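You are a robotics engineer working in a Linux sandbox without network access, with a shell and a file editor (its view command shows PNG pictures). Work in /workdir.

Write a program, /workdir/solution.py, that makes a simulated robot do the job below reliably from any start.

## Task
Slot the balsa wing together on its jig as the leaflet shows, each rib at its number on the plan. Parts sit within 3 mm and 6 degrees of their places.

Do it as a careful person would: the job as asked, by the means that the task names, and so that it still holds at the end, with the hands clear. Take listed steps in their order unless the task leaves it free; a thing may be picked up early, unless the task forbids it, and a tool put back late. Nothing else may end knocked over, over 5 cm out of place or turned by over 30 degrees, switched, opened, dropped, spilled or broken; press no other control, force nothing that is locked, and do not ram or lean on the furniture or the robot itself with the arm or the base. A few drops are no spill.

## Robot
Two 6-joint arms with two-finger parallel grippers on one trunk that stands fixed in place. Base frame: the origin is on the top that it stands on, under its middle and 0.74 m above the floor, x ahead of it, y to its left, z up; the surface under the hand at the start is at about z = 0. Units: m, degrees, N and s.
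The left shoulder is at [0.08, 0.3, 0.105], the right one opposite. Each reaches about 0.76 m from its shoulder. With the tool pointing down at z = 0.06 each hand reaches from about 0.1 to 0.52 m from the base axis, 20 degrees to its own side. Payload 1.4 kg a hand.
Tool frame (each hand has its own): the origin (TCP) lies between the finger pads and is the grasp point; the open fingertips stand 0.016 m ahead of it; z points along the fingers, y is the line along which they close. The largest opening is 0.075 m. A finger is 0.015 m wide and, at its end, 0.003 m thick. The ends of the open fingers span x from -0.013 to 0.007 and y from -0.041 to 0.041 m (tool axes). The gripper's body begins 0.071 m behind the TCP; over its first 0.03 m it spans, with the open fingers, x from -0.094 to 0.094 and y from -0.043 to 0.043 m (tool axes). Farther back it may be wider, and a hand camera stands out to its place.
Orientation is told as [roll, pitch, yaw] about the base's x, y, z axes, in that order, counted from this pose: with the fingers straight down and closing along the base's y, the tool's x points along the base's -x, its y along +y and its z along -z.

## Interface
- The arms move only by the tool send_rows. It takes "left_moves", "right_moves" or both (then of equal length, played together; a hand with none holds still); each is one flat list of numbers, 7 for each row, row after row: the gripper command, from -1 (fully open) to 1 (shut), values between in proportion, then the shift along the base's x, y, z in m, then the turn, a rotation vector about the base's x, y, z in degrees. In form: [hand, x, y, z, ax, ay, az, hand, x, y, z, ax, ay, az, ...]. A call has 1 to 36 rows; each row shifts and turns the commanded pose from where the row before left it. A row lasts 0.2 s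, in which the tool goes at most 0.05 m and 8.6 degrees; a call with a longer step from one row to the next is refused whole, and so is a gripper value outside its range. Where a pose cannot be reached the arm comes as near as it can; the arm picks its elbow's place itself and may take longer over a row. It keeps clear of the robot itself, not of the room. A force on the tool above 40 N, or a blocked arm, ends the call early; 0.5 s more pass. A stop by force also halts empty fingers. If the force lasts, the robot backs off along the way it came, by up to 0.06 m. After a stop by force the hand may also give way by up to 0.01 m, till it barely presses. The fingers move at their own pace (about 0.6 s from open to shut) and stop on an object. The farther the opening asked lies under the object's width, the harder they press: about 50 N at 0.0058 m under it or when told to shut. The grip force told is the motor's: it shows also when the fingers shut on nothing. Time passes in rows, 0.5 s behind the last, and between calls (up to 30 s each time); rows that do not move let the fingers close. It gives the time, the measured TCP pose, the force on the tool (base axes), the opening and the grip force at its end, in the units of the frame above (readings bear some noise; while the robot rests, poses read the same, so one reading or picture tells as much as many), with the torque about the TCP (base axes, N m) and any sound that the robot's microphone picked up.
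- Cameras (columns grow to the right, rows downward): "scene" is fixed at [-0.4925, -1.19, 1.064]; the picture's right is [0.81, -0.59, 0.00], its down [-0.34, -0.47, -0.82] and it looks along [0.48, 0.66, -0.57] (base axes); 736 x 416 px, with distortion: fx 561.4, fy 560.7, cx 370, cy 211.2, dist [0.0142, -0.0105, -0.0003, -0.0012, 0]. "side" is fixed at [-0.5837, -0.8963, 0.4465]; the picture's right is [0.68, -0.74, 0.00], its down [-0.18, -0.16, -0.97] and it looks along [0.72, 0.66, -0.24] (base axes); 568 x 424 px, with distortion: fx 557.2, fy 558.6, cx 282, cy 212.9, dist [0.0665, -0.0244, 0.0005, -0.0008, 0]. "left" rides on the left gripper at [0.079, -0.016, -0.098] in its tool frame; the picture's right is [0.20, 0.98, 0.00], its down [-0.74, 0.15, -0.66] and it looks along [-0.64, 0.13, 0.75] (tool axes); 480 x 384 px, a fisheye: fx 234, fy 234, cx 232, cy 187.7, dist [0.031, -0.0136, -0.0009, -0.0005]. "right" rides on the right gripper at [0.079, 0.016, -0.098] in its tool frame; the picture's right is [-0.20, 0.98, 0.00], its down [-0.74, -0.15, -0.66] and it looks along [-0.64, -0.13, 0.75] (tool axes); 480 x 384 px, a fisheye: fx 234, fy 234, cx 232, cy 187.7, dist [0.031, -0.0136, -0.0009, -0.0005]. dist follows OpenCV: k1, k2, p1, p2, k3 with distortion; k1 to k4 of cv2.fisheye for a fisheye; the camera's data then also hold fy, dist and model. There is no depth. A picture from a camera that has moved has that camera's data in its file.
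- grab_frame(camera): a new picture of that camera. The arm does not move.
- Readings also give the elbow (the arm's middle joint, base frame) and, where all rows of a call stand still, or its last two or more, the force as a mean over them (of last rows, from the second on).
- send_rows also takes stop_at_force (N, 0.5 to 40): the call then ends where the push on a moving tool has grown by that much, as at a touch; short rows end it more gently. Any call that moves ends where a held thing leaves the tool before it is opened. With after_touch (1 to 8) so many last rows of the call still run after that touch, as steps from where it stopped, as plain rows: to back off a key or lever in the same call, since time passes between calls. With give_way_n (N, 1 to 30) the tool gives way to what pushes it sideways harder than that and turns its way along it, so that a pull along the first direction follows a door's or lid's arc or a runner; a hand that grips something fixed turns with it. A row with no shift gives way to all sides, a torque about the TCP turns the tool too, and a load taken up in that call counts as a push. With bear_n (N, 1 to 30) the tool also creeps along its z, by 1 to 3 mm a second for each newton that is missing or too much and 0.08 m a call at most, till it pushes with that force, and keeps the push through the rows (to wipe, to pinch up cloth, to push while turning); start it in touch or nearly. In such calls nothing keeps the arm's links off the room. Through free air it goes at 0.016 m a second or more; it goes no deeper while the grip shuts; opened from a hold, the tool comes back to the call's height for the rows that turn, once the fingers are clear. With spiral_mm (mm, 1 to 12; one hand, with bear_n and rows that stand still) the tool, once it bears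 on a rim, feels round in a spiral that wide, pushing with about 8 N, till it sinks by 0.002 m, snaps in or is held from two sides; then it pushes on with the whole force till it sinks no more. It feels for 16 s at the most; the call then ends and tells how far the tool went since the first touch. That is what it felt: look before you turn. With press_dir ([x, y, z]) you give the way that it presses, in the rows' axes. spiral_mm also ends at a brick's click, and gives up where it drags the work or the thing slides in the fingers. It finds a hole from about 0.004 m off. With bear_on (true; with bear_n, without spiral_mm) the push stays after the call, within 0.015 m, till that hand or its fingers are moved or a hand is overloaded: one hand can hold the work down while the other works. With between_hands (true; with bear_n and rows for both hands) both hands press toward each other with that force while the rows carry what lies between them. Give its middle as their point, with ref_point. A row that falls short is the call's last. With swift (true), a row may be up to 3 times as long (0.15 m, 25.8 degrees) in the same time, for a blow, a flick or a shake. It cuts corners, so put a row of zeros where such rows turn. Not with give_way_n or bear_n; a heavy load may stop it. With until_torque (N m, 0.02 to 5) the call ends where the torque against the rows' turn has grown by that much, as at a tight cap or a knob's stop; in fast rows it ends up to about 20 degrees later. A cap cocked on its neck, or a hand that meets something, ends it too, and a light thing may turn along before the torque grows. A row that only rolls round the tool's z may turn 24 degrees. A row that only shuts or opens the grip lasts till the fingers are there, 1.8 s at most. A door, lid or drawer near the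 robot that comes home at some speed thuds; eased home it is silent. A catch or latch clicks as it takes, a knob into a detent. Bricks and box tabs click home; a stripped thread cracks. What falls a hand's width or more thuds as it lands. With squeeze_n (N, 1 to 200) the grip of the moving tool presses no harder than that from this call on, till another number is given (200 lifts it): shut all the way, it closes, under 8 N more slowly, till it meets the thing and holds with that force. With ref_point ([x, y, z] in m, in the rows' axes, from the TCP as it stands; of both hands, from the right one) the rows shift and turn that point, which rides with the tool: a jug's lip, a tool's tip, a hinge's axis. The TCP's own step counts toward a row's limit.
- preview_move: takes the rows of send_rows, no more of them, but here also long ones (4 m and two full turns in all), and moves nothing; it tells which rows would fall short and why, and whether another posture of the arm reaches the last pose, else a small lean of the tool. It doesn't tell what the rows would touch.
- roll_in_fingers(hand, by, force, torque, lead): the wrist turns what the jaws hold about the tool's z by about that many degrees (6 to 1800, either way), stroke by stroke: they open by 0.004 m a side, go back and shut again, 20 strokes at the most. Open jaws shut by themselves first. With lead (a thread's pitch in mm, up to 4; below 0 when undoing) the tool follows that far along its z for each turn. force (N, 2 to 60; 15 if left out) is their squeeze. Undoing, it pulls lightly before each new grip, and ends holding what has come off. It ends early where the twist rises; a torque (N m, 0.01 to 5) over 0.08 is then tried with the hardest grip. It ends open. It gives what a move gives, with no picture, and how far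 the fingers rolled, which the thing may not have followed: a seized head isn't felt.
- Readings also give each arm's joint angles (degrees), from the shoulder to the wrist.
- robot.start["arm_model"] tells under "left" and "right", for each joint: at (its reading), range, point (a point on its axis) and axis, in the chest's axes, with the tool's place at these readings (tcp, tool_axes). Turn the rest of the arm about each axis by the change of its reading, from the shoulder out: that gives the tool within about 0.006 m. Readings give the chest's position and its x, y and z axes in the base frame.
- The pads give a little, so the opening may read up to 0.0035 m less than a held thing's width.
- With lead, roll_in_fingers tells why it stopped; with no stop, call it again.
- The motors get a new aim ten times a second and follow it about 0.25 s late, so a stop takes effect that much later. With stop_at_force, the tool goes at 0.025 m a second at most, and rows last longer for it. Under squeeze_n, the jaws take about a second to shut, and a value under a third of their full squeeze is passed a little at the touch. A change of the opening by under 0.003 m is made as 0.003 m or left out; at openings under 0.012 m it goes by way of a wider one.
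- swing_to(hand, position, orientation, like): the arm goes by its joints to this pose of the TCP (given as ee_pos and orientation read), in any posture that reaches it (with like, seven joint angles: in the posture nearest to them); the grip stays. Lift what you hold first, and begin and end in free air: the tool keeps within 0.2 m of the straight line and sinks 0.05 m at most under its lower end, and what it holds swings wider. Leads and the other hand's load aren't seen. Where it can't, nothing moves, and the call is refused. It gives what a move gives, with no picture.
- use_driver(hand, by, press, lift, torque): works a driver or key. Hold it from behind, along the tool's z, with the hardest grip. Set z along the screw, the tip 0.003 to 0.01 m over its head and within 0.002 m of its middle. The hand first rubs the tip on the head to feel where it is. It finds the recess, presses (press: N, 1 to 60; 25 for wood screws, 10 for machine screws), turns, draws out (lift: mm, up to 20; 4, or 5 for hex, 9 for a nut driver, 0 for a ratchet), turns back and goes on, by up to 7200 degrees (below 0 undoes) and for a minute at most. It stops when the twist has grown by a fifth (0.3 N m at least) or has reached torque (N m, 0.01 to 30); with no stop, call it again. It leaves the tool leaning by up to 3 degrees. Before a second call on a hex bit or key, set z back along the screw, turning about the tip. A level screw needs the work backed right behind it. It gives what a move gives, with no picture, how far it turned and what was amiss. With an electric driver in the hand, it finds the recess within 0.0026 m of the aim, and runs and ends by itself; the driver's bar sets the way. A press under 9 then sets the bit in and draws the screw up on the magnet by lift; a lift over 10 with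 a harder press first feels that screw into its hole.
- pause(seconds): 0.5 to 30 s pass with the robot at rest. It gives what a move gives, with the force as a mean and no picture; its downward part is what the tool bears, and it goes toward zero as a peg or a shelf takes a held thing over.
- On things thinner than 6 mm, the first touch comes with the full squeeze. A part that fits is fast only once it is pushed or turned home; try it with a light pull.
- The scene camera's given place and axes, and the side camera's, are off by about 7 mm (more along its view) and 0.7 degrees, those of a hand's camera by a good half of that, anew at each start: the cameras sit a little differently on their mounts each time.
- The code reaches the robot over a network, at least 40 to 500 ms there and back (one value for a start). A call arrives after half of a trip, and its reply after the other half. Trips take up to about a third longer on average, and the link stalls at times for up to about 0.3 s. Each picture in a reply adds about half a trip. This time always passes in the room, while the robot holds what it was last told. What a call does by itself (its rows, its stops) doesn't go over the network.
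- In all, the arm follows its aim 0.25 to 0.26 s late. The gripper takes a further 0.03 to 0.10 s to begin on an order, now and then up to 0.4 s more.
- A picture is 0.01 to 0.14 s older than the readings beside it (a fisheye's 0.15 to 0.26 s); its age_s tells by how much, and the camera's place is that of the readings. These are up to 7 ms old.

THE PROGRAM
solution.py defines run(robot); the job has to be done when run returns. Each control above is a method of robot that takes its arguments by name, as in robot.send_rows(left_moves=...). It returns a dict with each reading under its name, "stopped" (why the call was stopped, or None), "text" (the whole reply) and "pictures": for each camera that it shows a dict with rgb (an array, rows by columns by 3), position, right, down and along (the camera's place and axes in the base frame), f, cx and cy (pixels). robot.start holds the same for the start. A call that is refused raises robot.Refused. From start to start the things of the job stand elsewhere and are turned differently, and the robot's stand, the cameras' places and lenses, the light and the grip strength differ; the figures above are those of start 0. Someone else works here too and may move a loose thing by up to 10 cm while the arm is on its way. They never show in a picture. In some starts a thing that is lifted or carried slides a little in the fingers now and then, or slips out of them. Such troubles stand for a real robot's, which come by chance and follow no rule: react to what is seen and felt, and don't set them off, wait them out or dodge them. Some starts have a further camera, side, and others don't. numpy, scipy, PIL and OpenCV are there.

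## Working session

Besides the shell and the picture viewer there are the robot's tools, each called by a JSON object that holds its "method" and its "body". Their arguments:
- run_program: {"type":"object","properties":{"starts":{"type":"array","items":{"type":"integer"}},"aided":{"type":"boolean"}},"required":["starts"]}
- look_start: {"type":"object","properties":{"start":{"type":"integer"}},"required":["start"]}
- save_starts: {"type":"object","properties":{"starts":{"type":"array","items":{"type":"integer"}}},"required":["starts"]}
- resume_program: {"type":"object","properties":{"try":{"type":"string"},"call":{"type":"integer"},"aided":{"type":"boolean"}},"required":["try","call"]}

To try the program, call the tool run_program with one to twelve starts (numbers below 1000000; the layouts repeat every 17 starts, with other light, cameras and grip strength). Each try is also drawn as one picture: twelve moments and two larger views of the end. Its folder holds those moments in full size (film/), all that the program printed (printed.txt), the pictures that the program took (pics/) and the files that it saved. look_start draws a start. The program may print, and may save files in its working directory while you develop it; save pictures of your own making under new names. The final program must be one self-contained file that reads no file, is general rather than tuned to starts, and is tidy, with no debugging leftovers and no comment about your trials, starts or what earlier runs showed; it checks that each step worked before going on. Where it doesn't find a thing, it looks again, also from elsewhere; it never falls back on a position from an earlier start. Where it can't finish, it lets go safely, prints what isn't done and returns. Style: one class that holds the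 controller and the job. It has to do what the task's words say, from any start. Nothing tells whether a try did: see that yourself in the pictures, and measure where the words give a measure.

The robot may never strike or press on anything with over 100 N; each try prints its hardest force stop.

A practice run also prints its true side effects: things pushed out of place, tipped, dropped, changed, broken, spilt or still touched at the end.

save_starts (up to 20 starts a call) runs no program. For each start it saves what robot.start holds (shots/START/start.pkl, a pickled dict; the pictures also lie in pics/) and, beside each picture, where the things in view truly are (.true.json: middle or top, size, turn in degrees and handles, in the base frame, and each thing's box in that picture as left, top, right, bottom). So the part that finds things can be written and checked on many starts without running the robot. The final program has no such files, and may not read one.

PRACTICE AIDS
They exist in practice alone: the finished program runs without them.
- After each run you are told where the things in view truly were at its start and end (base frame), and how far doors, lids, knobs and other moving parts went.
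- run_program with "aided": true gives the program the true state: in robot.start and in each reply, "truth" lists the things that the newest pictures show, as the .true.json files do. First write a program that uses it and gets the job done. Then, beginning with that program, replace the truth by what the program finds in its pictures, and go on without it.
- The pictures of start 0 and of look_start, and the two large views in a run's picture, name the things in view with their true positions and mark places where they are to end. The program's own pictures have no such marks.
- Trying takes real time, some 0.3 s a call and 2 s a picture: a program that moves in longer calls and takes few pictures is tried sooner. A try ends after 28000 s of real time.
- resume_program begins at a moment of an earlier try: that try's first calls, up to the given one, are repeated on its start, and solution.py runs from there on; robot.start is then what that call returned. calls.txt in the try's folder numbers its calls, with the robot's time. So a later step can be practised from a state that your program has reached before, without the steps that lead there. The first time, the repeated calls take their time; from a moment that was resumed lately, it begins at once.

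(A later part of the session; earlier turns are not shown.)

```bash
cd /workdir && cat src/a_geometry.py src/b_shapes.py
```

```text
"""Slots the balsa wing together on its jig.

The hand cameras' pictures are compared with drawings of the jig, the racks and
the parts. One Kalman filter turns these fits into the places of all things and
the errors of the arms. Each part is picked, steered over its place by sight,
lowered, let go and checked before the next one is begun.

Lengths are in metres, except in the shapes' outlines and where marked with MM.
"""
from itertools import product
from types import SimpleNamespace as Record

import cv2
import numpy as np
from scipy.optimize import linear_sum_assignment
from scipy.spatial.transform import Rotation

MM = 1e-3
DEG = np.pi / 180
HANDS = ("left", "right")
DOWN = np.diag([-1.0, 1.0, -1.0, 1.0])


# ---------------------------------------------------------------- geometry

def norm(vectors):
    return np.linalg.norm(vectors, axis=-1)


def unit(vectors):
    return vectors / (norm(vectors)[..., None] + 1e-15)


def skew(v):
    return np.array([[0, -v[2], v[1]], [v[2], 0, -v[0]], [-v[1], v[0], 0]])


def pose(place=(0, 0, 0), axes=np.eye(3)):
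    frame = np.eye(4)
    frame[:3, :3], frame[:3, 3] = axes, place
    return frame


def pose_from_axes(place, axes):
    u, _, v = np.linalg.svd(np.transpose(axes))
    return pose(place, u @ v)


def shift(x=0.0, y=0.0, z=0.0):
    return pose((x, y, z))


def turn(roll=0.0, pitch=0.0, yaw=0.0):
    return pose(axes=Rotation.from_euler("xyz", [roll, pitch, yaw], degrees=True).as_matrix())


def inverse(frame):
    return pose(-frame[:3, :3].T @ frame[:3, 3], frame[:3, :3].T)


def apply(frame, points):
    return np.asarray(points) @ frame[:3, :3].T + frame[:3, 3]


def nudged(frame, step):
    """The frame after a shift and a rotation vector in its own axes."""
    return frame @ pose(step[:3], Rotation.from_rotvec(step[3:]).as_matrix())


def own_step(old, new):
    """The step, in its own axes, that takes one frame to another."""
    change = inverse(old) @ new
    return np.r_[change[:3, 3], Rotation.from_matrix(change[:3, :3]).as_rotvec()]


def moved(frame, step):
    """The frame after a shift and a rotation vector in its parent's axes."""
    return pose(frame[:3, 3] + step[:3], Rotation.from_rotvec(step[3:]).as_matrix() @ frame[:3, :3])


def base_step(old, new):
    """The steps, in the parent's axes, that take frames to others."""
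    spin = Rotation.from_matrix(new[..., :3, :3] @ np.swapaxes(old[..., :3, :3], -1, -2))
    return np.concatenate([new[..., :3, 3] - old[..., :3, 3], spin.as_rotvec()], -1)


def adjoint(frame):
    axes = frame[:3, :3]
    return np.block([[axes, skew(frame[:3, 3]) @ axes], [np.zeros((3, 3)), axes]])


def doubt(millimetres, degrees):
    """The covariance of a pose from its spreads along and about its axes."""
    return np.diag(np.r_[np.ones(3) * millimetres * MM, np.ones(3) * degrees * DEG] ** 2)


def spread(counts):
    """For runs of these lengths: each element's run and its index within it."""
    run = np.repeat(np.arange(len(counts)), counts)
    return run, np.arange(len(run)) - np.repeat(np.cumsum(counts) - counts, counts)


# -------------------------------------------------------------- kinematics

def make_chain(start, hand):
    model = start["arm_model"][hand]
    chest = pose_from_axes(start["chest position"], start["chest axes"])
    real = norm(model["axis"]) > 0.5
    return Record(home=np.radians(model["at"])[real], limits=np.radians(model["range"])[real].T,
                  points=apply(chest, model["point"])[real],
                  axes=unit(np.array(model["axis"])[real] @ chest[:3, :3].T),
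                  tool=chest @ pose_from_axes(model["tcp"], model["tool_axes"]))


def forward(chain, joints):
    """Tool poses and their Jacobians (base axes) for one or many sets of joint angles."""
    frame = np.broadcast_to(np.eye(4), joints.shape[:-1] + (4, 4))
    points, axes = [], []
    for point, axis, angle in zip(chain.points, chain.axes, (joints - chain.home).T):
        points.append(frame[..., :3, :3] @ point + frame[..., :3, 3])
        axes.append(frame[..., :3, :3] @ axis)
        screw = np.zeros((4, 4))
        screw[:3, :3], screw[:3, 3] = skew(axis), skew(point) @ axis
        angle = np.asarray(angle)[..., None, None]
        frame = frame @ (np.eye(4) + np.sin(angle) * screw + (1 - np.cos(angle)) * (screw @ screw))
    frame = frame @ chain.tool
    points, axes = np.stack(points, -1), np.stack(axes, -1)
    return frame, np.concatenate([np.cross(axes, frame[..., :3, 3:] - points, axis=-2), axes], -2)


def backward(chain, tools):
    """Joint angles for one or many tool poses, and the angle left to the nearest limit (< 0: out of reach)."""
    joints = np.broadcast_to(chain.home, tools.shape[:-2] + (6,)).copy()
    weight = np.array([1, 1, 1, 0.2, 0.2, 0.2])
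    away = tools[..., :3, 3] - chain.points[0]
    joints[..., 0] = np.arctan2(away[..., 1], away[..., 0]) * chain.axes[0, 2]
    frames, slopes = forward(chain, joints)
    joints[..., 5] += (base_step(frames, tools)[..., 3:] * slopes[..., 3:, 5]).sum(-1)
    for _ in range(25):
        frames, slopes = forward(chain, joints)
        miss = base_step(frames, tools) * weight
        if abs(miss).max() < 1e-6:
            break
        slopes = np.swapaxes(slopes, -1, -2) * weight
        step = np.linalg.solve(slopes @ np.swapaxes(slopes, -1, -2) + 1e-5 * np.eye(6), slopes @ miss[..., None])
        step = step[..., 0] / np.maximum(1, abs(step).max(-2) / 0.4)
        joints = np.clip(joints + step, *chain.limits)
    room = np.minimum(joints - chain.limits[0], chain.limits[1] - joints).min(-1)
    return joints, np.where(norm(miss) < 1e-4, room, -1.0)


# ------------------------------------------------------------------ shapes

COLOURS = dict(mat=(0.50, 0.50, 0.50), paper=(1.0, 1.0, 1.0), board=(0.45, 0.30, 0.20),
               blue=(0.27, 0.46, 0.72), steel=(0.68, 0.68, 0.66), rack=(0.30, 0.30, 0.31),
               balsa=(1.05, 0.90, 0.62), ply=(0.98, 0.74, 0.48), beech=(0.95, 0.72, 0.45),
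               walnut=(0.60, 0.39, 0.28), cedar=(0.86, 0.49, 0.33), finger=(0.26, 0.26, 0.26))
BOARD = 12
REAR = 46
SWEEP = 0.1125
STATIONS = range(160, -161, -40)
POSTS = (140, -100)
PINS = [(94.85 + SWEEP * y, y) for y in (100, -140)]
FINGERTIP = 16 * MM


def ring(u, v, radius, count):
    return [(u + radius * np.cos(a), v + radius * np.sin(a)) for a in np.arange(count) * 2 * np.pi / count]


def notch(at, half, rim, floor, chamfer=1.5):
    """A chamfered notch of an outline; half is negative where the outline runs backward."""
    wide, knee = half + np.sign(half) * chamfer, rim + np.sign(floor - rim) * chamfer
    return [(at - wide, rim), (at - half, knee), (at - half, floor),
            (at + half, floor), (at + half, knee), (at + wide, rim)]


def loft(colour, *pairs):
    """A solid between two loops; further pairs of loops are holes through it."""
    return Record(colour=colour, sides=colour, pairs=pairs)


def prism(colour, axis, span, *loops):
    return loft(colour, *[[np.insert(np.array(loop, float), axis, end, 1) for end in span] for loop in loops])


def box(colour, x, y, z):
    return prism(colour, 2, z, [(x[0], y[0]), (x[1], y[0]), (x[1], y[1]), (x[0], y[1])])


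def make_shape(solids, lines=()):
    """Faces, edges and sample points of solids. Lines (start, end, half spacing) are printed on the first one."""
    loops, colours, edges = [], [], []
    for solid in solids:
        cap = len(loops)
        for hole, pair in enumerate(solid.pairs):
            low, high = np.array(pair, float) * MM
            if (np.cross(low, np.roll(low, -1, 0)).sum(0) @ (high - low).mean(0) > 0) == bool(hole):
                low, high = low[::-1], high[::-1]
            if not hole:
                loops += [low[::-1], high]
                colours += [solid.colour] * 2
            first = len(loops)
            for i in range(len(low)):
                loops.append(np.array([low[i - 1], low[i], high[i], high[i - 1]]))
                colours.append(solid.sides)
                edges += [(low[i - 1], low[i], (cap, first + i), 0), (high[i - 1], high[i], (cap + 1, first + i), 0),
                          (low[i], high[i], (first + i, first + (i + 1) % len(low)), 0)]
    edges += [(np.array(a) * MM, np.array(b) * MM, (1, 1), half * MM) for a, b, half in lines]
    starts, ends, faces, halves = map(np.array, zip(*edges))
    normals = np.array([unit(np.cross(p - p[0], np.roll(p, -1, 0) - p[0]).sum(0)) for p in loops])
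    runs, lengths, printed = ends - starts, norm(ends - starts), faces[:, 0] == faces[:, 1]
    shape = Record(loops=loops, normals=normals, centres=np.array([p.mean(0) for p in loops]), corners=starts,
                   middle=(starts.min(0) + starts.max(0)) / 2, colours=np.array([COLOURS[c] for c in colours]))

    counts = np.ceil(lengths / (6 * MM)).astype(int) * ~printed
    edge, index = spread(counts)
    share = ((index[:, None] + [0, 1]) / counts[edge, None])[..., None]
    shape.pieces, shape.piece_faces = starts[edge, None] * (1 - share) + ends[edge, None] * share, faces[edge]

    counts = np.ceil(lengths / np.where(lengths > 30 * MM, 4 * MM, 2 * MM) - 0.3).astype(int).clip(1)
    edge, index = spread(counts)
    along = runs[edge] / (counts[edge, None] + 0.4)
    shape.sample_faces = faces[edge]
    shape.sharp = ((normals[faces[:, 0]] * normals[faces[:, 1]]).sum(1) < 0.85)[edge]
    shape.samples = dict(point=starts[edge] + along * (index[:, None] + 0.7), along=along, printed=printed[edge],
                         across=np.cross(unit(along), [0, 0, 1]) * halves[edge, None],
                         stretch=edge * 20 + index // 10)
    return shape


def jig_shape():
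    board = box("paper", (-59.75, 135.35), (-211.5, 191.7), (0, BOARD))
    board.sides = "board"
    solids = [board, box("blue", (-37.9, 61.9), (168.7, 179.8), (BOARD, BOARD + 22)),
              box("blue", (2, 27.9), (-202.9, -194.8), (BOARD, BOARD + 5.9))]
    for y, (x, gap) in product(POSTS, ((0, 2.8), (REAR, 2.3))):
        post = ((gap, 0), (9, 0), (9, 8.1), (gap + 1.5, 8.1), (gap, 6.6))
        solids.append(box("steel", (x - gap, x + gap), (y - 1.5, y + 1.5), (BOARD, BOARD + 3.5)))
        solids += [prism("blue", 1, (y - 5, y + 5), [(x + side * u, BOARD + v) for u, v in post]) for side in (-1, 1)]
    for pin in PINS:
        rings = [[(*p, BOARD + z) for p in ring(*pin, radius, 12)] for z, radius in ((0, 2.5), (9, 2.5), (11, 1.5))]
        solids += [loft("steel", rings[:2]), loft("steel", rings[1:])]
    lines = [((-37, y, BOARD), (86 + SWEEP * y, y, BOARD), 1.55) for y in STATIONS[:-1]]
    lines += [((x, 167, BOARD), (x, -160, BOARD), half) for x, half in ((0, 2.55), (REAR, 2.05), (-31.28, 4.05))]
    lines += [((x + 160 * SWEEP, 160, BOARD), (x - 160 * SWEEP, -160, BOARD), 0) for x in (81.84, 104.02)]
    return make_shape(solids, lines)


def rib_rack_shape():
    ends = [-149] + [33 * slot + side for slot in range(-4, 5) for side in (-1.9, 1.9)] + [149]
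    rails = [box("blue", (x - 4.7, x + 4.7), y, (6, 13.5)) for x in (-20, 60) for y in zip(ends[::2], ends[1::2])]
    return make_shape([box("rack", (-38, 71.5), (-148.5, 148.5), (0, 6))] + rails)


def stick_rack_shape():
    solids = [box("rack", (74, 94), (-97.2, 87.2), (0, 3.6))]
    for y in (95, -105):
        solids.append(box("rack", (-13.8, 182), (y - 7.8, y + 7.8), (0, 12)))
        for (x, gap), side in product(((0, 3), (32, 2.5), (64, 4.5), (98, 3.5)), (-1, 1)):
            solids.append(box("blue", (x + side * gap, x + side * (gap + 5.6)), (y - 5.8, y + 5.8), (12, 15.6)))
    return make_shape(solids)


def spar_shape(colour, width, height, floor):
    outline = [(-175, 0)] + [p for y in sorted(POSTS) for p in notch(y, 1.8, 0, 4)] + [(168, 0), (168, height)]
    outline += [p for y in STATIONS for p in notch(y, -1.75, height, floor)] + [(-175, height)]
    return make_shape([prism(colour, 0, (-width / 2, width / 2), outline)])


def trailing_edge_shape():
    outline = [(104, -162), (104, 168), (81.85, 168)]
    for y in STATIONS:
        outline += [(81.85, y + 2.2), (87.75, y + 2.2), (87.75, max(y - 2.2, -161.9)), (81.85, y - 2.2)]
    outline = [(x + SWEEP * y, y) for x, y in outline[:-1]]
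    flat = inverse(TRAILING_EDGE)[:2]
    loops = [np.array(loop) @ flat[:, :2].T + flat[:, 3] / MM for loop in [outline] + [ring(*p, 2.8, 8) for p in PINS]]
    return make_shape([prism("balsa", 2, (0, 7.1), *loops)])


def rib_tail(number):
    return 109.5 - 4.5 * number


def rib_shape(number):
    tail = rib_tail(number)
    outline = [(-38, 0)] + notch(0, 2.8, 0, 7.2) + notch(REAR, 2.4, 0, 5.8) + [(tail, 0)]
    outline += [(tail * share, z) for share, z in ((1, 7), (0.8, 12.2), (0.6, 16.7), (0.4, 20.5), (0.2, 23.2))]
    outline += notch(0, -3.35, 24, 16.3, 1.7)
    outline += [(-12, 22.7), (-20, 19.7), (-26.9, 15), (-26.9, 3.3), (-35.5, 3.3), (-35.5, 8), (-38, 8)]
    return make_shape([prism("ply", 1, (-1.5, 1.5), outline, ring(-14.7, 9.9, 3.3, 8), ring(33.9, 9.9, 3.3, 8))])


def tip_shape():
    outline = [(-36.5, 15)]
    for x, half in ((0, 3), (REAR, 2.5)):
        outline += [(x - half, 15), (x - half, 1.9), (x + half, 1.9), (x + half, 15)]
    outline += [(85, 15), (83.5, 10.5), (78, -0.3), (60.1, -10.2), (36.8, -15.2), (12.4, -16.2), (-9.9, -13.3),
                (-24.9, -6.4), (-34.7, 4.6)]
    return make_shape([prism("balsa", 2, (0, 16), outline)])


def finger_shape(side):
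    """One finger in the tool's axes, with the gripper shut."""
    stations = ((16, -5.9, -0.1, 2.92), (-11.1, -29.3, 0.63, 7.72), (-53.3, -68.7, 3.73, 25.4), (-61, -90, 3.73, 25.4))
    loops = [[(x, side * y, z) for x, y in ((6.5, inner), (6.5, outer), (far, outer), (far, inner))]
             for z, far, inner, outer in stations]
    return make_shape([loft("finger", pair) for pair in zip(loops, loops[1:])])


TRAILING_EDGE = shift(93 * MM) @ turn(yaw=-np.arctan(SWEEP) / DEG)
STICKS = ("main spar", "rear spar", "trailing edge", "dowel", "top spar")
RIBS = tuple(f"rib {number}" for number in range(1, 10))
ORDER = STICKS[:3] + RIBS + ("tip block",) + STICKS[3:]
RIB_SLOTS = [shift(0, 33 * MM * slot, 6 * MM) for slot in range(-4, 5)]
STICK_BERTHS = [shift(x * MM, y * MM, 12 * MM) for x, y in ((0, 0), (32, 0), (150.4, -5.1), (64, -8), (98, -8))]
RACKS = {"stick rack": dict(zip(STICKS, STICK_BERTHS)), "rib rack": dict(zip(RIBS, RIB_SLOTS))}


def make_part(shape, seat, width, holds, pinch, way):
    """A part with its seat on the jig, the ways to hold it and the way into its seat.

    It is pinched across its width at one of the holds along it (best first), with the fingertips at the height
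    pinch above its foot. The way lists its poses in the seat's axes, beginning in free air.
    """
    along = int(np.ptp(shape.corners, axis=0).argmax())
    grips, costs = [], []
    for (rank, hold), flip, pitch, roll in product(enumerate(holds), (0, 180), range(-40, 41, 10),
                                                   (0, -18, 18) if width > 25 else (0,)):
        tip = np.eye(3)[along] * hold + [0, 0, pinch + 6 * abs(np.sin(pitch * DEG)) * (pinch < 6)]
        grips.append(pose(tip * MM) @ turn(roll, pitch, flip - 90 * along) @ DOWN @ shift(z=-FINGERTIP))
        costs.append(0.3 * rank + (pitch / 20) ** 2 + abs(roll) / 3)
    return Record(shape=shape, seat=shift(z=BOARD * MM) @ seat, width=width * MM, along=along, across=1 - along,
                  grips=np.array(grips), costs=np.array(costs), way=way)


def make_parts():
    def way(*places):
        return [shift(0, y * MM, z * MM) for y, z in places]

    bays, past_keys = (-20, 20, -60, 60), way((-3, 13), (-2, 5), (0.5, 4.5), (0, 0))
    dowel = make_shape([prism("beech", 1, (-162, 168), ring(0, 4, 3.97, 16))])
    top_spar = make_shape([box("cedar", (-2.95, 2.95), (-162, 168), (0, 8))])
    heel_first = [frame @ shift(y=-15 * MM) @ turn(roll=17) @ shift(y=16.2 * MM) for frame in way((0, 15), (0, 0))]
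    parts = {
        "main spar": make_part(spar_shape("walnut", 5, 14.1, 7.1), shift(), 5, bays, 4, past_keys),
        "rear spar": make_part(spar_shape("balsa", 4, 11.1, 5.5), shift(REAR * MM), 4, bays, 3, past_keys),
        "trailing edge": make_part(trailing_edge_shape(), TRAILING_EDGE, 22, bays, 1.8, way((0, 16), (0, 0))),
        "tip block": make_part(tip_shape(), shift(y=-178 * MM), 31, (21,), 9, heel_first),
        "dowel": make_part(dowel, shift(-31.25 * MM, 0, 3.3 * MM), 8, bays, 0, way((-3, 17), (-1, 6), (-1, 0))),
        "top spar": make_part(top_spar, shift(z=16.3 * MM), 6, bays, 1, way((-1, 13), (-1, 0)))}
    for number, (name, y) in enumerate(zip(RIBS, STATIONS), 1):
        parts[name] = make_part(rib_shape(number), shift(y=y * MM), 3, (21,), 10, way((0, 19), (0, 0)))
    return parts


def part_doubt(part, millimetres, degrees):
    """Like doubt, with the axes named in this order: along the part, across it, up."""
    order = [part.along, part.across, 2]
    return doubt(np.array(millimetres)[order], np.array(degrees)[order])
```

```bash
cd /workdir && cat src/c_vision.py
```

```text
# ------------------------------------------------------------------ vision

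GAMMA = 2.2
LINEAR = (255 * ((np.arange(256) + 8) / 255) ** GAMMA).astype(np.float32)
OPPONENT = np.array([[1 / 3, 1 / 3, 1 / 3], [1.6, 0, -1.6], [1.2, -2.4, 1.2]], np.float32)


def camera_pose(picture):
    return pose_from_axes(picture["position"], [picture["right"], picture["down"], picture["along"]])


def make_lens(picture):
    """A hand camera's fisheye; the rows that show only the gripper's body are left out."""
    angles = np.linspace(0, np.pi, 2000)
    lens = Record(focal=np.array([picture["f"], picture.get("fy", picture["f"])], float), angles=angles,
                  centre=np.array([picture["cx"], picture["cy"]], float), columns=picture["rgb"].shape[1],
                  radii=angles * np.polyval([*picture["dist"][3::-1], 1], np.minimum(angles, 1.25) ** 2))
    lens.rows = int(lens.centre[1] + 0.33 * lens.focal[1])
    fine = np.stack(np.meshgrid(np.arange(2 * lens.columns), np.arange(2 * lens.rows)), -1) / 2 - 0.25
    lens.fine_rays = rays(lens, fine).reshape(-1, 3).T.astype(np.float32).copy()
    lens.inside = np.pad((norm(fine[::2, ::2] - lens.centre) < 1.03 * lens.focal[0])[2:-2, 2:-2], 2)
    return lens


def project(lens, points):
    aside = np.hypot(points[..., 0], points[..., 1]) + 1e-12
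    radius = np.interp(np.arctan2(aside, points[..., 2]), lens.angles, lens.radii)
    return points[..., :2] * (radius / aside)[..., None] * lens.focal + lens.centre


def rays(lens, pixels):
    flat = (pixels - lens.centre) / lens.focal
    angle = np.interp(norm(flat), lens.radii, lens.angles)[..., None]
    return np.concatenate([unit(flat) * np.sin(angle), np.cos(angle)], -1)


def density(light):
    return np.log(light + 0.05) / GAMMA


def lookup(image, pixels, scale=1):
    cells = ((pixels + 0.5) * scale).astype(int)
    return image[cells[..., 1].clip(0, image.shape[0] - 1), cells[..., 0].clip(0, image.shape[1] - 1)]


def resample(image, pixels):
    grid = pixels.astype(np.float32).reshape(len(pixels), -1, 2)
    values = cv2.remap(image, grid, None, cv2.INTER_CUBIC, borderMode=cv2.BORDER_REPLICATE)
    return values.reshape(pixels.shape[:-1] + image.shape[2:])


def halved(image):
    return cv2.resize(image, None, fx=0.5, fy=0.5, interpolation=cv2.INTER_AREA)


def grown(mask, reach):
    return cv2.dilate(mask.astype(np.uint8), np.ones((2 * reach + 1,) * 2, np.uint8)) > 0


def traits(warmth, dimness):
    """How wooden, how blue and how white a colour is."""
    wood, blue = ((warmth - 0.1) / 0.2).clip(0, 1), ((-warmth - 0.15) / 0.3).clip(0, 1)
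    return np.stack([wood, blue, ((0.6 - dimness) / 0.25).clip(0, 1) * (1 - wood - blue)], -1).astype(np.float32)


def blur_of(grey):
    """The blur of the strongest edges (pixels), told from how much a further blur flattens them."""
    sharp, soft = (np.hypot(*np.gradient(image)) for image in (grey, cv2.GaussianBlur(grey, (0, 0), 1.5)))
    strong = (soft > np.percentile(soft, 98)) & (soft > 0.97 * cv2.dilate(soft, None))
    return np.sqrt(np.clip(1.5 ** 2 / (np.percentile(sharp[strong] / soft[strong], 35) ** 2 - 1) - 0.5, 0.4, 4))


def make_view(picture, lens):
    light = cv2.GaussianBlur(LINEAR[picture["rgb"][:lens.rows]], (0, 0), 0.5)
    tones = density(cv2.GaussianBlur(light, (0, 0), 0.5) + 1)
    warmth, brightness = tones[..., 0] - tones[..., 2] - 0.05, tones.mean(2)
    for width in (0.25, 0.12, 0.08):
        grey = lens.inside & (abs(warmth) < width)
        warmth -= np.median(warmth[grey])
    return Record(lens=lens, light=light, blur=blur_of(light[..., 1]),
                  traits=traits(warmth, np.percentile(brightness[grey], 97) - brightness))


def draw(view, placed, up):
    """Draw shapes (name: (shape, pose in the camera)) as the camera would see them, at twice its resolution."""
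    lens = view.lens
    width, height = 2 * lens.columns, 2 * lens.rows
    drawing = Record(placed=placed, first={}, facing={})
    pieces, owners, planes, colours = [], [], [np.zeros((1, 3))], [np.array([COLOURS["mat"]])]
    for name, (shape, frame) in placed.items():
        normals = shape.normals @ frame[:3, :3].T
        depths = (normals * apply(frame, shape.centres)).sum(1)
        facing, first = depths < -1e-6, sum(map(len, planes))
        ends = 2 * project(lens, apply(frame, shape.pieces)) + 0.5
        for faces in shape.piece_faces.T:
            pieces.append(ends[facing[faces]])
            owners.append(faces[facing[faces]] + first)
        planes.append(normals / np.minimum(depths, -1e-6)[:, None])
        colours.append(shape.colours * (0.57 + 0.43 * normals @ up)[:, None])
        drawing.first[name], drawing.facing[name] = first, facing
    pieces, owners, planes, colours = map(np.concatenate, (pieces, owners, planes, colours))

    spans = np.ceil(np.sort(pieces[:, :, 1], 1)).clip(0, height).astype(int)
    piece, index = spread(spans[:, 1] - spans[:, 0])
    row, a, b = spans[piece, 0] + index, pieces[piece, 0].T, pieces[piece, 1].T
    column = np.ceil(a[0] + (row - a[1]) * (b[0] - a[0]) / (b[1] - a[1])).clip(0, width).astype(int)
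    crossings = np.sort((owners[piece] * height + row) * (width + 1) + column)
    counts = crossings[1::2] - crossings[::2]
    face, row, column = np.unravel_index(crossings[::2], (len(planes), height, width + 1))
    cells = np.arange(counts.sum()) + np.repeat(row * width + column - np.cumsum(counts) + counts, counts)
    nearness = sum(np.repeat(plane[face], counts) * ray[cells]
                   for plane, ray in zip(planes.astype(np.float32).T, lens.fine_rays))
    nearest, labels = np.zeros(width * height, np.float32), np.zeros(width * height, np.int32)
    np.maximum.at(nearest, cells, nearness)
    front = nearness >= nearest[cells]
    labels[cells[front]] = np.repeat(face.astype(np.int32), counts)[front]

    drawing.labels, drawing.nearness = labels.reshape(height, width), nearest.reshape(height, width)
    fine = np.take(LINEAR[(colours * 200).astype(int)], drawing.labels, 0)
    drawing.light = cv2.GaussianBlur(halved(fine), (0, 0), view.blur)
    return drawing


def covered(drawing, names):
    """The share of each pixel that these things take up in a drawing."""
    own = np.zeros(1 + sum(map(len, drawing.facing.values())), np.float32)
    for name in names:
        own[drawing.first[name]:][:len(drawing.facing[name])] = 1
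    return halved(own[drawing.labels])


def chosen(marks, which):
    return {key: values[which] for key, values in marks.items()}


def joined(placed_marks):
    """The marks of several things, each given with its pose, as those of one body."""
    sets = [dict(marks, point=apply(frame, marks["point"]), along=marks["along"] @ frame[:3, :3].T,
                 stretch=marks["stretch"] * 32 + index) for index, (marks, frame) in enumerate(placed_marks)]
    return {key: np.concatenate([marks[key] for marks in sets]) for key in sets[0]}


def in_picture(lens, marks, frame):
    """Where marks show, with their run along the edge and their normal across it."""
    pixels = project(lens, apply(frame, marks["point"]))
    runs = 100 * (project(lens, apply(frame, marks["point"] + marks["along"] / 100)) - pixels)
    return pixels, runs, unit(runs[:, ::-1] * [1, -1])


def profiles(image, pixels, runs, normals, reach):
    beside = runs[:, None, None] * np.array([-0.3, 0, 0.3])[:, None, None]
    across = normals[:, None, None] * np.arange(-reach, reach + 1)[:, None]
    return resample(image, pixels[:, None, None] + beside + across).mean(1).clip(0)


def edge_marks(view, drawing, name, clear):
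    """A thing's edge samples that show in the drawing, with the step of colour to be expected at each."""
    shape, frame = drawing.placed[name]
    facing = drawing.facing[name][shape.sample_faces]
    edged = facing.any(1) & (shape.sharp | ~facing.all(1) | shape.samples["printed"])
    marks = chosen(shape.samples, edged)
    pixels, runs, normals = in_picture(view.lens, marks, frame)
    sides = pixels + np.multiply.outer([-1, 1], normals * np.where(marks["printed"], 6, 0.45)[:, None])
    faces = lookup(drawing.labels, sides, 2) - drawing.first[name]
    own = (faces >= 0) & (faces < len(shape.normals))
    hidden = lookup(drawing.nearness, sides, 2) * (norm(apply(frame, marks["point"])) - 0.8 * MM) > 1
    shows = own.any(0) & ~hidden.all(0) & ~(hidden & ~own).any(0) & (faces[0] != faces[1])
    shows = np.where(marks["printed"], (faces == 1).all(0), shows) & lookup(clear, pixels) & (norm(runs) > 0.8)
    if shows.sum() < 8:
        return None
    marks = chosen(marks, shows)
    light = profiles(drawing.light, pixels[shows], runs[shows], normals[shows], 2)
    step = light[:, 3] - light[:, 1]
    marks["jump"] = (density(light[:, 4]) - density(light[:, 0])) @ OPPONENT.T
    marks["hue"] = unit(0.35 * step @ OPPONENT.T @ OPPONENT + step)
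    marks["size"] = norm(runs[shows]).clip(0, 4) / 4
    slope = np.log(((light[:, 2:] - light[:, :-2]) * marks["hue"][:, None]).sum(2).clip(0.01)).T
    bend = 2 * slope[1] - slope[0] - slope[2]
    marks["bias"] = np.where(marks["printed"], 0, 0.5 * (slope[2] - slope[0]) / bend.clip(0.02))
    distinct = marks["printed"] | ((norm(marks["jump"]) > 0.17) & (abs(marks["bias"]) < 0.7) & (bend > 0.1))
    return chosen(marks, distinct) if distinct.sum() >= 8 else None


def edge_candidates(view, marks, frame, reach):
    """Likely edges across each mark: offsets (pixels), qualities, and how a step of the pose moves the mark."""
    pixels, runs, normals = in_picture(view.lens, marks, frame)
    points = apply(frame, marks["point"])
    gains = np.stack([((project(view.lens, points + 1e-5 * axis) - pixels) * normals).sum(1) / 1e-5
                      for axis in frame[:3, :3].T], 1)
    light = profiles(view.light, pixels, runs, normals, reach + 2)
    strength = ((light[:, 2:] - light[:, :-2]) * marks["hue"][:, None]).sum(2)
    tones = density(light) @ OPPONENT.T
    seen, wanted = tones[:, 4:] - tones[:, :-4], marks["jump"][:, None]
    shade = 0.5 * np.minimum(abs(seen[..., 1]), abs(wanted[..., 1]))
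    seen[..., 0] += (wanted - seen)[..., 0].clip(-shade, shade)
    quality = (2 * (seen * wanted).sum(2) / ((seen ** 2).sum(2) + (wanted ** 2).sum(2) + 0.004)).clip(0) ** 2
    line = marks["printed"]
    if line.any():
        aside = normals[line] * (gains[line] * marks["across"][line]).sum(1)[:, None]
        red = density(view.light[..., 0]) + 2
        pair = np.array([profiles(red, pixels[line] + side * aside, runs[line], normals[line], reach + 3)
                         for side in (-1, 1)])
        ridge = (pair[..., 4:] + pair[..., :-4]) / 2 - pair[..., 2:-2]
        plain = (abs(pair[..., 4:] - pair[..., :-4]).sum(0) < 0.25) & (ridge.sum(0) < 0.65)
        strength[line] = 100 * ridge.sum(0) + 5
        quality[line] = ((ridge / 0.04).clip(0, 1).mean(0) ** 1.5 * plain)[:, 1:-1]
    strength = np.log(strength.clip(0.01))
    before, here, after = strength[:, :-2], strength[:, 1:-1], strength[:, 2:]
    steps = np.arange(-reach, reach + 1)
    offsets = steps + 0.5 * (after - before) / (2 * here - after - before).clip(0.02) - marks["bias"][:, None]
    quality *= (here > before) & (here >= after) & (quality > 0.15)
    quality *= lookup(view.lens.inside, pixels[:, None] + normals[:, None] * steps[:, None])
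    best = np.argsort(-quality, 1)[:, :2 + (reach > 4) + (reach > 12)]
    return (np.take_along_axis(offsets, best, 1), np.take_along_axis(quality, best, 1),
            np.hstack([gains, np.cross(marks["point"], gains)]))


def rough_fit(view, marks, frame, root):
    """The best of many fits begun all over the belief, as a step in units of its spread."""
    random, step = np.random.default_rng(0), np.zeros(6)
    marks = chosen(marks, random.permutation(len(marks["size"]))[:500])
    scatter = np.percentile(norm(edge_candidates(view, marks, frame, 1)[2] @ root), 97)
    for _ in range(3 if scatter > 0.5 else 0):
        reach = int(min(3 * scatter + 3, 40))
        offsets, quality, gains = edge_candidates(view, marks, nudged(frame, root @ step), reach)
        gains = (gains @ root).astype(np.float32)
        offsets = (offsets.T + gains @ step).astype(np.float32)
        quality = (quality.T * marks["size"]).astype(np.float32)
        squares = (gains[:, :, None] * gains[:, None]).reshape(-1, 36)
        tries = np.vstack([step, 1.2 * random.normal(size=(63, 6))])
        for width in np.geomspace(max(0.6 * scatter, 1), 0.6, 9, dtype=np.float32):
            misses = (offsets - (tries.astype(np.float32) @ gains.T)[:, None]) / width
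            weights = quality * np.exp(-np.minimum(misses ** 2 / 2, 30))
            scores = weights.max(1).sum(1) - (tries ** 2).sum(1) / 2
            weights /= (weights.sum(1, keepdims=True) + 0.3) * width ** 2
            tries = np.linalg.solve((weights.sum(1) @ squares).reshape(-1, 6, 6) + np.eye(6),
                                    ((weights * offsets).sum(1) @ gains)[..., None])[..., 0]
        step, earlier = tries[scores.argmax()], step
        if abs(gains @ (step - earlier)).mean() < 0.7:
            break
    return step


def fit_edges(view, marks, frame, covariance):
    """Fit a thing's pose in the camera to the picture's edges, beginning with a belief about it."""
    root = np.linalg.cholesky(covariance + 1e-13 * np.eye(6))
    step = rough_fit(view, marks, frame, root)
    stretch = np.unique(marks["stretch"], return_inverse=True)[1]
    each = np.arange(len(stretch))
    for _ in range(2):
        offsets, quality, gains = edge_candidates(view, marks, nudged(frame, root @ step), 2)
        shared = 0.12 ** 2 + (0.05 * MM * norm(gains[:, :3])) ** 2
        offsets = offsets + (gains @ root @ step)[:, None]
        for _ in range(4):
            hits = quality / (1 + ((offsets - (gains @ root @ step)[:, None]) / 0.7) ** 2) ** 2
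            hit, offset = hits.max(1) * marks["size"], offsets[each, hits.argmax(1)]
            weights = hit / (0.25 ** 2 + np.bincount(stretch, hit)[stretch] * shared)
            firmness, pull = gains.T @ (gains * weights[:, None]), gains.T @ (weights * offset)
            step = np.linalg.solve(root.T @ firmness @ root + np.eye(6), root.T @ pull)
    solid = ~marks["printed"]
    size = marks["size"][solid].sum()
    return Record(frame=nudged(frame, root @ step), firmness=firmness, pull=pull, surprise=norm(step),
                  size=size, match=hit[solid].sum() / (size + 1e-9))


def bare_spots(view, drawing, name):
    """For each pixel at which a part is drawn: whether the picture shows no wood there."""
    wooden = (covered(drawing, [name]) > 0.7) & (drawing.light[..., 0] > 2 * drawing.light[..., 2])
    return ~grown(view.traits[..., 0] > 0.5, 1)[wooden & view.clear]


def fit_wood(views, shape, frame, covariance):
    """Shift and turn a shape till it lies, in all views, within wood that nothing else explains."""
    random, step, scatter = np.random.default_rng(0), np.zeros(6), np.eye(6)
    points, root = random.permutation(shape.samples["point"])[:200], np.sqrt(covariance)
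    maps = [cv2.GaussianBlur(np.where(view.clear & ~view.explained, 2 * view.traits[..., 0] - 1, -0.2), (0, 0), 1.5)
            for view in views]
    for _ in range(14):
        tries = random.multivariate_normal(step, scatter, 200)
        steps = (tries @ root)[:, None]
        clouds = apply(frame, points + steps[..., :3] + np.cross(steps[..., 3:], points))
        scores = sum(lookup(wood, project(view.lens, apply(inverse(view.camera), clouds))).mean(1)
                     for wood, view in zip(maps, views))
        best = tries[np.argsort(0.01 * norm(tries) ** 2 - scores)[:30]]
        step, scatter = best.mean(0), (best - step).T @ (best - step) / len(best)
    return nudged(frame, root @ step)


def visibility(lens, clear, camera, shape, frame):
    points = apply(inverse(camera) @ frame, shape.samples["point"][::5])
    return lookup(clear, project(lens, points)).mean() ** 3 / norm(points).mean()


# --------------------------------------------------------------- top views

def make_grid(x, y, cell):
    places = np.stack(np.meshgrid(np.arange(*x, cell), np.arange(*y, cell)), -1)
    return Record(places=places, origin=places[0, 0], cell=cell)


def from_above(placed, grid):
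    """The height and the colour of the topmost face over each cell."""
    faces = [(apply(frame, loop), colour) for shape, frame in placed
             for loop, colour, rise in zip(shape.loops, shape.colours, shape.normals @ frame[2, :3]) if rise > 0.3]
    chart = np.full(grid.places.shape[:2] + (4,), (0, *COLOURS["mat"]), np.float32)
    for loop, colour in sorted(faces, key=lambda face: face[0][:, 2].max()):
        corners = np.round((loop[:, :2] - grid.origin) / grid.cell * 16).astype(np.int32)
        cv2.fillPoly(chart, [corners], (loop[:, 2].max(), *colour), shift=4)
    return chart[..., 0].copy(), chart[..., 1:]


def mosaic(views, grid, heights):
    """The traits that the views show at these heights over the grid, and where any was seen that isn't known wood."""
    points = np.dstack([grid.places, heights])
    total, weight = np.zeros(heights.shape + (3,), np.float32), np.zeros(heights.shape, np.float32)
    for view in views:
        seen = apply(inverse(view.camera), points)
        pixels = project(view.lens, seen)
        steep = (view.camera[2, 3] - heights) / norm(seen)
        trust = lookup(view.clear & ~view.explained, pixels) * (steep > 0.4) * steep ** 4
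        total += lookup(view.traits, pixels) * trust[..., None]
        weight += trust
    return total / (weight[..., None] + 1e-9), (weight > 0).astype(np.float32)


def likely_places(placed, chart, known, grid, channels, count):
    """The level poses at which these shapes explain a mosaic better than chance does, best first."""
    half = int(max(norm(apply(frame, shape.corners)[:, :2]).max() for shape, frame in placed) / grid.cell) + 8
    span = (-(half + 1 / 3) * grid.cell, (half + 0.5) * grid.cell)
    heights, colours = from_above(placed, make_grid(span, span, grid.cell / 3))
    model = cv2.GaussianBlur(traits(np.log(colours[..., 0] / colours[..., 2]), -np.log(colours).mean(2)), (0, 0), 2)
    model, near = (1.5 * model[1::3, 1::3, channels]).clip(0, 1), grown(heights > 0, 12)[1::3, 1::3, None]
    kernels = np.dstack([2 * (model - 0.15), (0.15 ** 2 - model ** 2).sum(2)]) * near
    layers = cv2.split(np.dstack([chart[..., channels] * known[..., None], known]))
    found = []
    for yaw in np.arange(0, 360, 2 if half * grid.cell > 0.15 else 5):
        turned = cv2.warpAffine(kernels, cv2.getRotationMatrix2D((half, half), -yaw, 1), kernels.shape[:2])
        scores = sum(cv2.filter2D(layer, -1, kernel, borderType=cv2.BORDER_CONSTANT)
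                     for layer, kernel in zip(layers, cv2.split(turned)))
        for _ in range(3):
            cell = np.unravel_index(scores.argmax(), scores.shape)
            found.append((scores[cell], shift(*grid.places[cell]) @ turn(yaw=yaw)))
            scores[norm(grid.places - grid.places[cell]) < 0.03] = 0
    best = []
    for score, frame in sorted(found, key=lambda item: -item[0]):
        steps = [own_step(frame, other) for other in best]
        if score > 0 and len(best) < count and all(norm(s[:3]) > 0.03 or norm(s[3:]) > 30 * DEG for s in steps):
            best.append(frame)
    return best
```

```bash
cd /workdir && sed -n 1,330p src/d_builder.py
```

```text
# ------------------------------------------------------------- the builder

FIXTURES = ("jig", "rib rack", "stick rack")
TABLE = ((0.08, 0.72), (-0.6, 0.6))
SLACK = np.array([0.13, 0.09, 0.09, 0.12, 0.1, 0.13]) * DEG
SHAKE = np.array([0.5, 0.8, -0.8, 1.3, 1.3, 1.3]) * DEG
FULL_GAP = 75 * MM
HEADROOM = 55 * MM
SQUEEZE = 20
OPENING = 14 * MM
DETOUR = 2.5
STRETCH = np.array([0, 0, 15, 0, 0, 0]) * DEG
TRIM_STEP = np.repeat([3 * MM, 1 * DEG], 3)
GRIPPER_BODY = np.array([(x, y, z) for x, z in ((-95, -50), (-45, -50), (10, -50), (60, -65), (105, -70))
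                         for y in range(-45, 46, 9)]) * MM


class WingBuilder:
    """The controller and the job. A step that goes wrong raises RuntimeError and is tried anew."""

    def __init__(self, robot):
        self.robot, self.reading = robot, robot.start
        self.parts = make_parts()
        self.shapes = {name: part.shape for name, part in self.parts.items()}
        self.shapes.update(zip(FIXTURES, (jig_shape(), rib_rack_shape(), stick_rack_shape())))
        self.fingers = {side: finger_shape(side) for side in (-1, 1)}
        self.fine_grid, self.coarse_grid = make_grid(*TABLE, 1 * MM), make_grid(*TABLE, 4 * MM)
        unknowns = [*self.shapes, *map(" ".join, product(HANDS, ("foot", "offset", "slack", "camera")))]
        self.blocks = {name: slice(6 * index, 6 * index + 6) for index, name in enumerate(unknowns)}
        self.covariance = np.zeros((6 * len(unknowns),) * 2)
        self.things, self.arms = {}, {}
        for hand in HANDS:
            picture, tool = robot.start["pictures"][hand], self.read_tool(hand)
            chain, mount = make_chain(robot.start, hand), inverse(tool) @ camera_pose(picture)
            self.arms[hand] = Record(chain=chain, lens=make_lens(picture), mount=mount, joints=chain.home,
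                                     offset=np.zeros(6), slack=np.zeros(6), trim=np.zeros(6), command=tool,
                                     gap=FULL_GAP, parked=False)
            pivot = adjoint(shift(*chain.points[0]))
            self.believe(f"{hand} foot", None, np.eye(4), pivot @ doubt(3, (0.5, 0.8, 0)) @ pivot.T)
            self.believe(f"{hand} camera", hand, mount, doubt(3.5, 0.35))
            self.renew(f"{hand} offset", np.eye(6) * (2 * DEG) ** 2)
            self.renew(f"{hand} slack", np.diag(SLACK ** 2))
        for one, other in product(HANDS, HANDS):
            self.covariance[self.blocks[f"{one} foot"], self.blocks[f"{other} foot"]] += doubt((30, 30, 0), (0, 0, 6))

    # ---- what is known

    def renew(self, name, covariance):
        block = self.blocks[name]
        self.covariance[block], self.covariance[:, block] = 0, 0
        self.covariance[block, block] = covariance

    def loosen(self, name, covariance):
        self.covariance[self.blocks[name], self.blocks[name]] += covariance

    def believe(self, name, parent, frame, covariance):
        """Take a thing to be at this pose in a fixture's or a hand's axes (None: the base's)."""
        self.things[name] = Record(parent=parent, frame=frame)
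        self.renew(name, covariance)

    def locate(self, name):
        """A pose in the base, and the step in its own axes that a change of each unknown makes."""
        if name is None:
            return np.eye(4), np.zeros((6, len(self.covariance)))
        if name in HANDS:
            arm = self.arms[name]
            tool, jacobian = forward(arm.chain, arm.joints + arm.offset + arm.slack)
            foot, slopes = self.locate(f"{name} foot")
            slopes = adjoint(inverse(tool)) @ slopes
            for kind in ("offset", "slack"):
                slopes[:, self.blocks[f"{name} {kind}"]] = adjoint(pose(axes=tool[:3, :3].T)) @ jacobian
            return foot @ tool, slopes
        thing = self.things[name]
        parent, slopes = self.locate(thing.parent)
        slopes = adjoint(inverse(thing.frame)) @ slopes
        slopes[:, self.blocks[name]] += np.eye(6)
        return parent @ thing.frame, slopes

    def relate(self, name, other):
        (frame, slopes), (origin, origin_slopes) = self.locate(name), self.locate(other)
        frame = inverse(origin) @ frame
        return frame, slopes - adjoint(inverse(frame)) @ origin_slopes

    def where(self, name, other=None):
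        return self.relate(name, other)[0]

    def carried_by(self, parent):
        return [name for name in ORDER if name in self.things and self.things[name].parent == parent]

    def absorb(self, slopes, firmness, pull, floor):
        """One update of the filter by a fit, which is trusted no further than the floor."""
        across = self.covariance @ slopes.T
        gain = across @ np.linalg.inv(np.eye(6) + firmness @ (slopes @ across + floor))
        change = gain @ pull
        self.covariance -= gain @ firmness @ across.T
        self.covariance = (self.covariance + self.covariance.T) / 2
        for name, thing in self.things.items():
            thing.frame = nudged(thing.frame, change[self.blocks[name]])
        for hand, arm in self.arms.items():
            arm.offset += change[self.blocks[f"{hand} offset"]]
            arm.slack += change[self.blocks[f"{hand} slack"]]

    def heights(self, without=None):
        """The height of what stands on the table, over the fine grid."""
        names = [name for name in self.shapes if name in self.things and name != without]
        return from_above([(self.shapes[name], self.where(name)) for name in names], self.fine_grid)[0]

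    def height_at(self, heights, points):
        return lookup(heights, (points[..., :2] - self.fine_grid.origin) / self.fine_grid.cell)

    # ---- seeing

    def sketch(self, view, trial=()):
        """Draw the fingers, the known things and those on trial (name: pose) as a view would show them."""
        base = inverse(view.camera)
        frames = dict({name: self.where(name) for name in self.shapes if name in self.things}, **dict(trial))
        placed = {name: (self.shapes[name], base @ frame) for name, frame in frames.items()}
        for side, shape in self.fingers.items():
            placed[side] = shape, self.where(view.hand, f"{view.hand} camera") @ shift(y=side * view.gap / 2)
        drawing = draw(view, placed, base[:3, 2])
        view.clear = view.lens.inside & ~grown(covered(drawing, self.fingers) > 0, 4)
        return drawing

    def marks_of(self, view, drawing, names, frame):
        """The marks of drawn things, as those of one body with this pose in the camera."""
        found = [(edge_marks(view, drawing, name, view.lens.inside if name in self.fingers else view.clear),
                  inverse(frame) @ drawing.placed[name][1]) for name in names]
        found = [item for item in found if item[0]]
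        return joined(found) if found else None

    def measure(self, view, name, marks, floor, least=0.38):
        """Fit marks that ride on a thing, and learn from the fit if it is a good one."""
        if not marks:
            return None
        frame, slopes = self.relate(name, f"{view.hand} camera")
        fit = fit_edges(view, marks, frame, slopes @ self.covariance @ slopes.T + floor)
        fit.good = fit.match > least and fit.surprise < 6 and fit.size > 8
        if fit.good:
            self.absorb(slopes, fit.firmness, fit.pull, floor)
            view.camera = self.where(f"{view.hand} camera")
        return fit

    def track(self, view):
        camera = f"{view.hand} camera"
        held = self.carried_by(view.hand)
        fixtures = sorted((name for name in FIXTURES if name in self.things),
                          key=lambda name: norm(self.where(name, view.hand)[:3, 3]))
        drawing = self.sketch(view)
        for name in fixtures[:1]:
            marks = self.marks_of(view, drawing, [name] + self.carried_by(name), drawing.placed[name][1])
            self.measure(view, name, marks, doubt(0.3, 0.1))
            drawing = self.sketch(view)
        view.fits = {}
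        if not held:
            marks = self.marks_of(view, drawing, self.fingers, self.where(view.hand, camera))
            marks = marks and chosen(marks, marks["point"][:, 2] > -45 * MM)
            view.fits[view.hand] = self.measure(view, view.hand, marks, doubt(0.4, 0.5))
        for name in fixtures + [name for name in ORDER if name in self.things]:
            if norm(drawing.placed[name][1][:3, 3]) < 0.4:
                view.fits[name] = self.measure(view, name, edge_marks(view, drawing, name, view.clear), doubt(0.1, 0.04))
        return view

    def snap(self, hand):
        arm = self.arms[hand]
        picture = self.robot.grab_frame(camera=hand)["pictures"][hand]
        arm.joints = backward(arm.chain, camera_pose(picture) @ inverse(arm.mount))[0]
        view = make_view(picture, arm.lens)
        view.hand, view.gap, view.camera = hand, self.reading[f"{hand}_finger_gap"], self.where(f"{hand} camera")
        return view

    def look(self, hand):
        return self.track(self.snap(hand))

    def try_place(self, views, members, frame, covariance):
        """Fit a group (name: pose in the group) to views from a guessed pose, without believing in it."""
        for share in (1, 0.2, 0.03):
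            fits, left = [], covariance * share
            for view in views:
                drawing = self.sketch(view, {name: frame @ own for name, own in members.items()})
                seen = inverse(view.camera) @ frame
                marks = self.marks_of(view, drawing, members, seen)
                if marks:
                    fit = fit_edges(view, marks, seen, left)
                    fit.bare = bare_spots(view, drawing, list(members)[-1])
                    frame = view.camera @ fit.frame
                    left = np.linalg.inv(np.linalg.inv(left) + fit.firmness) + doubt(0.6, 0.15)
                    fits.append(fit)
        size = sum(fit.size for fit in fits)
        return Record(frame=frame, fits=fits, size=size, match=sum(fit.size * fit.match for fit in fits) / (size + 1e-9))

    def shows(self, view, name):
        """Whether a tracked view bears out that a part is where it is believed to be."""
        fit, bare = view.fits.get(name), bare_spots(view, self.sketch(view), name)
        self.say('   shows', name, fit and round(fit.match, 2), bare.sum(), len(bare))
        return bool(fit and fit.good and bare.sum() < 0.04 * len(bare))

    # ---- moving

    def read_tool(self, hand):
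        return shift(*self.reading[f"{hand}_ee_pos"]) @ turn(*self.reading[f"{hand}_orientation"]) @ DOWN

    def send(self, hand, commands, rest=2, **options):
        """Play commanded poses, one a row, and some rows of rest."""
        arm = self.arms[hand]
        poses = [arm.command, *commands]
        poses = np.array(poses + poses[-1:] * rest)
        rows = np.insert(base_step(poses[:-1], poses[1:]) / np.repeat([1, DEG], 3), 0, 1 - 2 * arm.gap / FULL_GAP, 1)
        arm.command, arm.parked, trouble = poses[-1], False, None
        for first in range(0, len(rows), 36):
            self.reading = self.robot.send_rows(**{f"{hand}_moves": rows[first:first + 36].ravel().tolist()}, **options)
            trouble = self.reading["stopped"] or ("out of reach" in self.reading["text"] and "a move fell short")
            if trouble:
                arm.command = self.read_tool(hand)
                break
        arm.joints, arm.slack = backward(arm.chain, self.read_tool(hand))[0], np.zeros(6)
        self.renew(f"{hand} slack", np.diag(SLACK ** 2))
        self.loosen(f"{hand} offset", np.eye(6) * (0.01 * DEG) ** 2)
        if trouble:
            raise RuntimeError(f"the {hand} arm stopped: {trouble}")

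    def commands_for(self, hand, tools, shake=0):
        """What to command so that the tool truly gets to these poses; a shake to and fro frees the joints' friction."""
        arm = self.arms[hand]
        tools = self.where(None, f"{hand} foot") @ [moved(tool, arm.trim) for tool in tools]
        joints = backward(arm.chain, tools)[0] - arm.offset
        joints += (shake * (-1) ** np.arange(len(tools)))[:, None] * SHAKE
        return forward(arm.chain, joints.clip(arm.chain.limits[0] + DEG, arm.chain.limits[1] - DEG))[0]

    def move(self, hand, *tools, speed=1.0, rest=2):
        """Go through these poses on straight lines, turning the way that the wrist can."""
        arm = self.arms[hand]
        corners = np.array([arm.command, *self.commands_for(hand, tools)])
        joints = backward(arm.chain, corners)[0]
        commands = []
        for start, end, first, last in zip(corners, corners[1:], joints, joints[1:]):
            share = np.linspace(0, 1, 21)[:, None]
            frames = forward(arm.chain, first + (last - first) * share)[0]
            spin = 20 * norm(base_step(frames[:-1], frames[1:])[:, 3:]).max()
            count = int(max(norm(end[:3, 3] - start[:3, 3]) / 0.035, spin / (8 * DEG)) / speed) + 1
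            share = np.linspace(0, 1, count + 1)[1:, None]
            frames = forward(arm.chain, first + (last - first) * share)[0]
            frames[:, :3, 3] = start[:3, 3] + (end[:3, 3] - start[:3, 3]) * share
            commands += list(frames)
        self.send(hand, commands, rest)

    def settle(self, hand, tool):
        self.send(hand, self.commands_for(hand, [tool] * 15, np.r_[0, np.linspace(1.5, 0, 14)]))

    def raised(self, hand, tool):
        """A pose lifted till the fingertips and what they hold clear everything on the table."""
        lows = [apply(tool @ self.things[name].frame, self.shapes[name].corners)[:, 2].min()
                for name in self.carried_by(hand)]
        return shift(z=max(0, HEADROOM - min([tool[2, 3] - FINGERTIP, *lows]))) @ tool

    def travel(self, hand, tool):
        """Go over everything to above a pose, with the other arm out of the way."""
        self.park(HANDS[hand == HANDS[0]])
        self.move(hand, self.raised(hand, self.where(hand)), self.raised(hand, tool))

    def aside(self, hand, x, y, z, yaw=0):
        """A pose with the fingers down; y and yaw count toward the hand's own side."""
        side = np.sign(self.arms[hand].chain.points[0, 1])
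        return shift(x, side * y, z) @ turn(yaw=side * yaw) @ DOWN

    def park(self, hand):
        if not self.arms[hand].parked:
            self.move(hand, self.raised(hand, self.where(hand)), self.aside(hand, 0.24, 0.42, 0.13, 30))
            self.arms[hand].parked = True

    def effort(self, hand, tools):
        """How awkward these poses are for an arm; infinite where it has no room to spare."""
        arm = self.arms[hand]
        joints, room = backward(arm.chain, self.where(None, f"{hand} foot") @ tools)
        joints -= arm.offset
        spare = np.minimum(joints - arm.chain.limits[0] - STRETCH, arm.chain.limits[1] - joints).min(-1) / DEG
        return np.where((room >= 0) & (spare > 4), (2 - spare / 6).clip(0) ** 2, np.inf)

    # ---- finding things

    def chart(self, views, heights):
        known = [name for name in ORDER if name in self.things]
        for view in views:
            view.explained = grown(covered(self.sketch(view), known) > 0, 2)
        return mosaic(views, self.coarse_grid, heights + np.zeros(self.coarse_grid.places.shape[:2]))

    def best_views(self, views, name, frame):
        return sorted(views, key=lambda view: -visibility(view.lens, view.clear, view.camera, self.shapes[name], frame))

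    def inspect(self, name):
        """Look at a thing from where a hand's camera sees all of it best."""
        shape, frame = self.shapes[name], self.where(name)
        middle, options = apply(frame, shape.middle)[:2], []
        for hand, arm in self.arms.items():
            inward = unit(arm.chain.points[0, :2] - middle)
            tools = [shift(*middle + inward * back) @ turn(yaw=yaw) @ shift(0.06, 0, 0.1) @ DOWN
                     for back in np.arange(-0.1, 0.31, 0.05) for yaw in range(-150, 151, 30)]
            options += [(visibility(arm.lens, arm.clear, tool @ arm.mount, shape, frame) - effort, hand, tool)
                        for tool, effort in zip(tools, self.effort(hand, tools)) if 0.18 < tool[0, 3] < 0.43]
        _, hand, tool = max(options, key=lambda option: option[0])
        self.arms[hand].gap = FULL_GAP
        self.travel(hand, tool)
        return self.look(hand)

    def sweep(self, hand, attempt=0):
        """Look over a hand's half of the table, from other places at each attempt."""
        views, wander = [], np.random.default_rng(attempt).uniform(-1, 1, (4, 4)) * [0.02, 0.05, 0.01, 20] * bool(attempt)
        self.arms[hand].gap = FULL_GAP
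        for place in wander + [(0.27, 0.05, 0.13, 0), (0.36, 0.1, 0.1, -80), (0.35, 0.24, 0.12, -80), (0.34, 0.38, 0.12, 0)]:
            self.travel(hand, self.where(f"{hand} foot") @ self.aside(hand, *place))
            views.append(self.look(hand))
        return views

    def find_fixture(self, name, views):
        """Seek the jig, or a rack with its parts in it, in these views."""
        members = {name: np.eye(4), **RACKS.get(name, {})}
        guesses = likely_places([(self.shapes[member], frame) for member, frame in members.items()],
                                *self.chart(views, 15 * MM), self.coarse_grid, [0, 1] if name in RACKS else [1, 2], 3)
        trials = [self.try_place(self.best_views(views, name, frame)[:1], members, frame, doubt(7, 2))
                  for frame in guesses]
        self.say(name, [(round(t.match, 2), round(t.size), (t.frame[:3, 3] * 1e3).round()) for t in trials])
        trials = [trial for trial in trials if trial.match > (0.2 if name in RACKS else 0.5) and trial.size > 100]
        best = max(trials, key=lambda trial: trial.size * (trial.match - 0.15), default=None)
        if best and name not in self.things:
            level = shift(*best.frame[:2, 3]) @ turn(yaw=np.arctan2(best.frame[1, 0], best.frame[0, 0]) / DEG)
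            self.believe(name, None, level, doubt((2, 2, 0.2), (0.05, 0.05, 0.7)) * (name in RACKS))
            for member, frame in RACKS.get(name, {}).items():
                self.believe(member, name, frame, part_doubt(self.parts[member], (1, 0.3, 0.2), (1, 0.1, 0.2)))
        return best

    def calibrate(self, hand):
```

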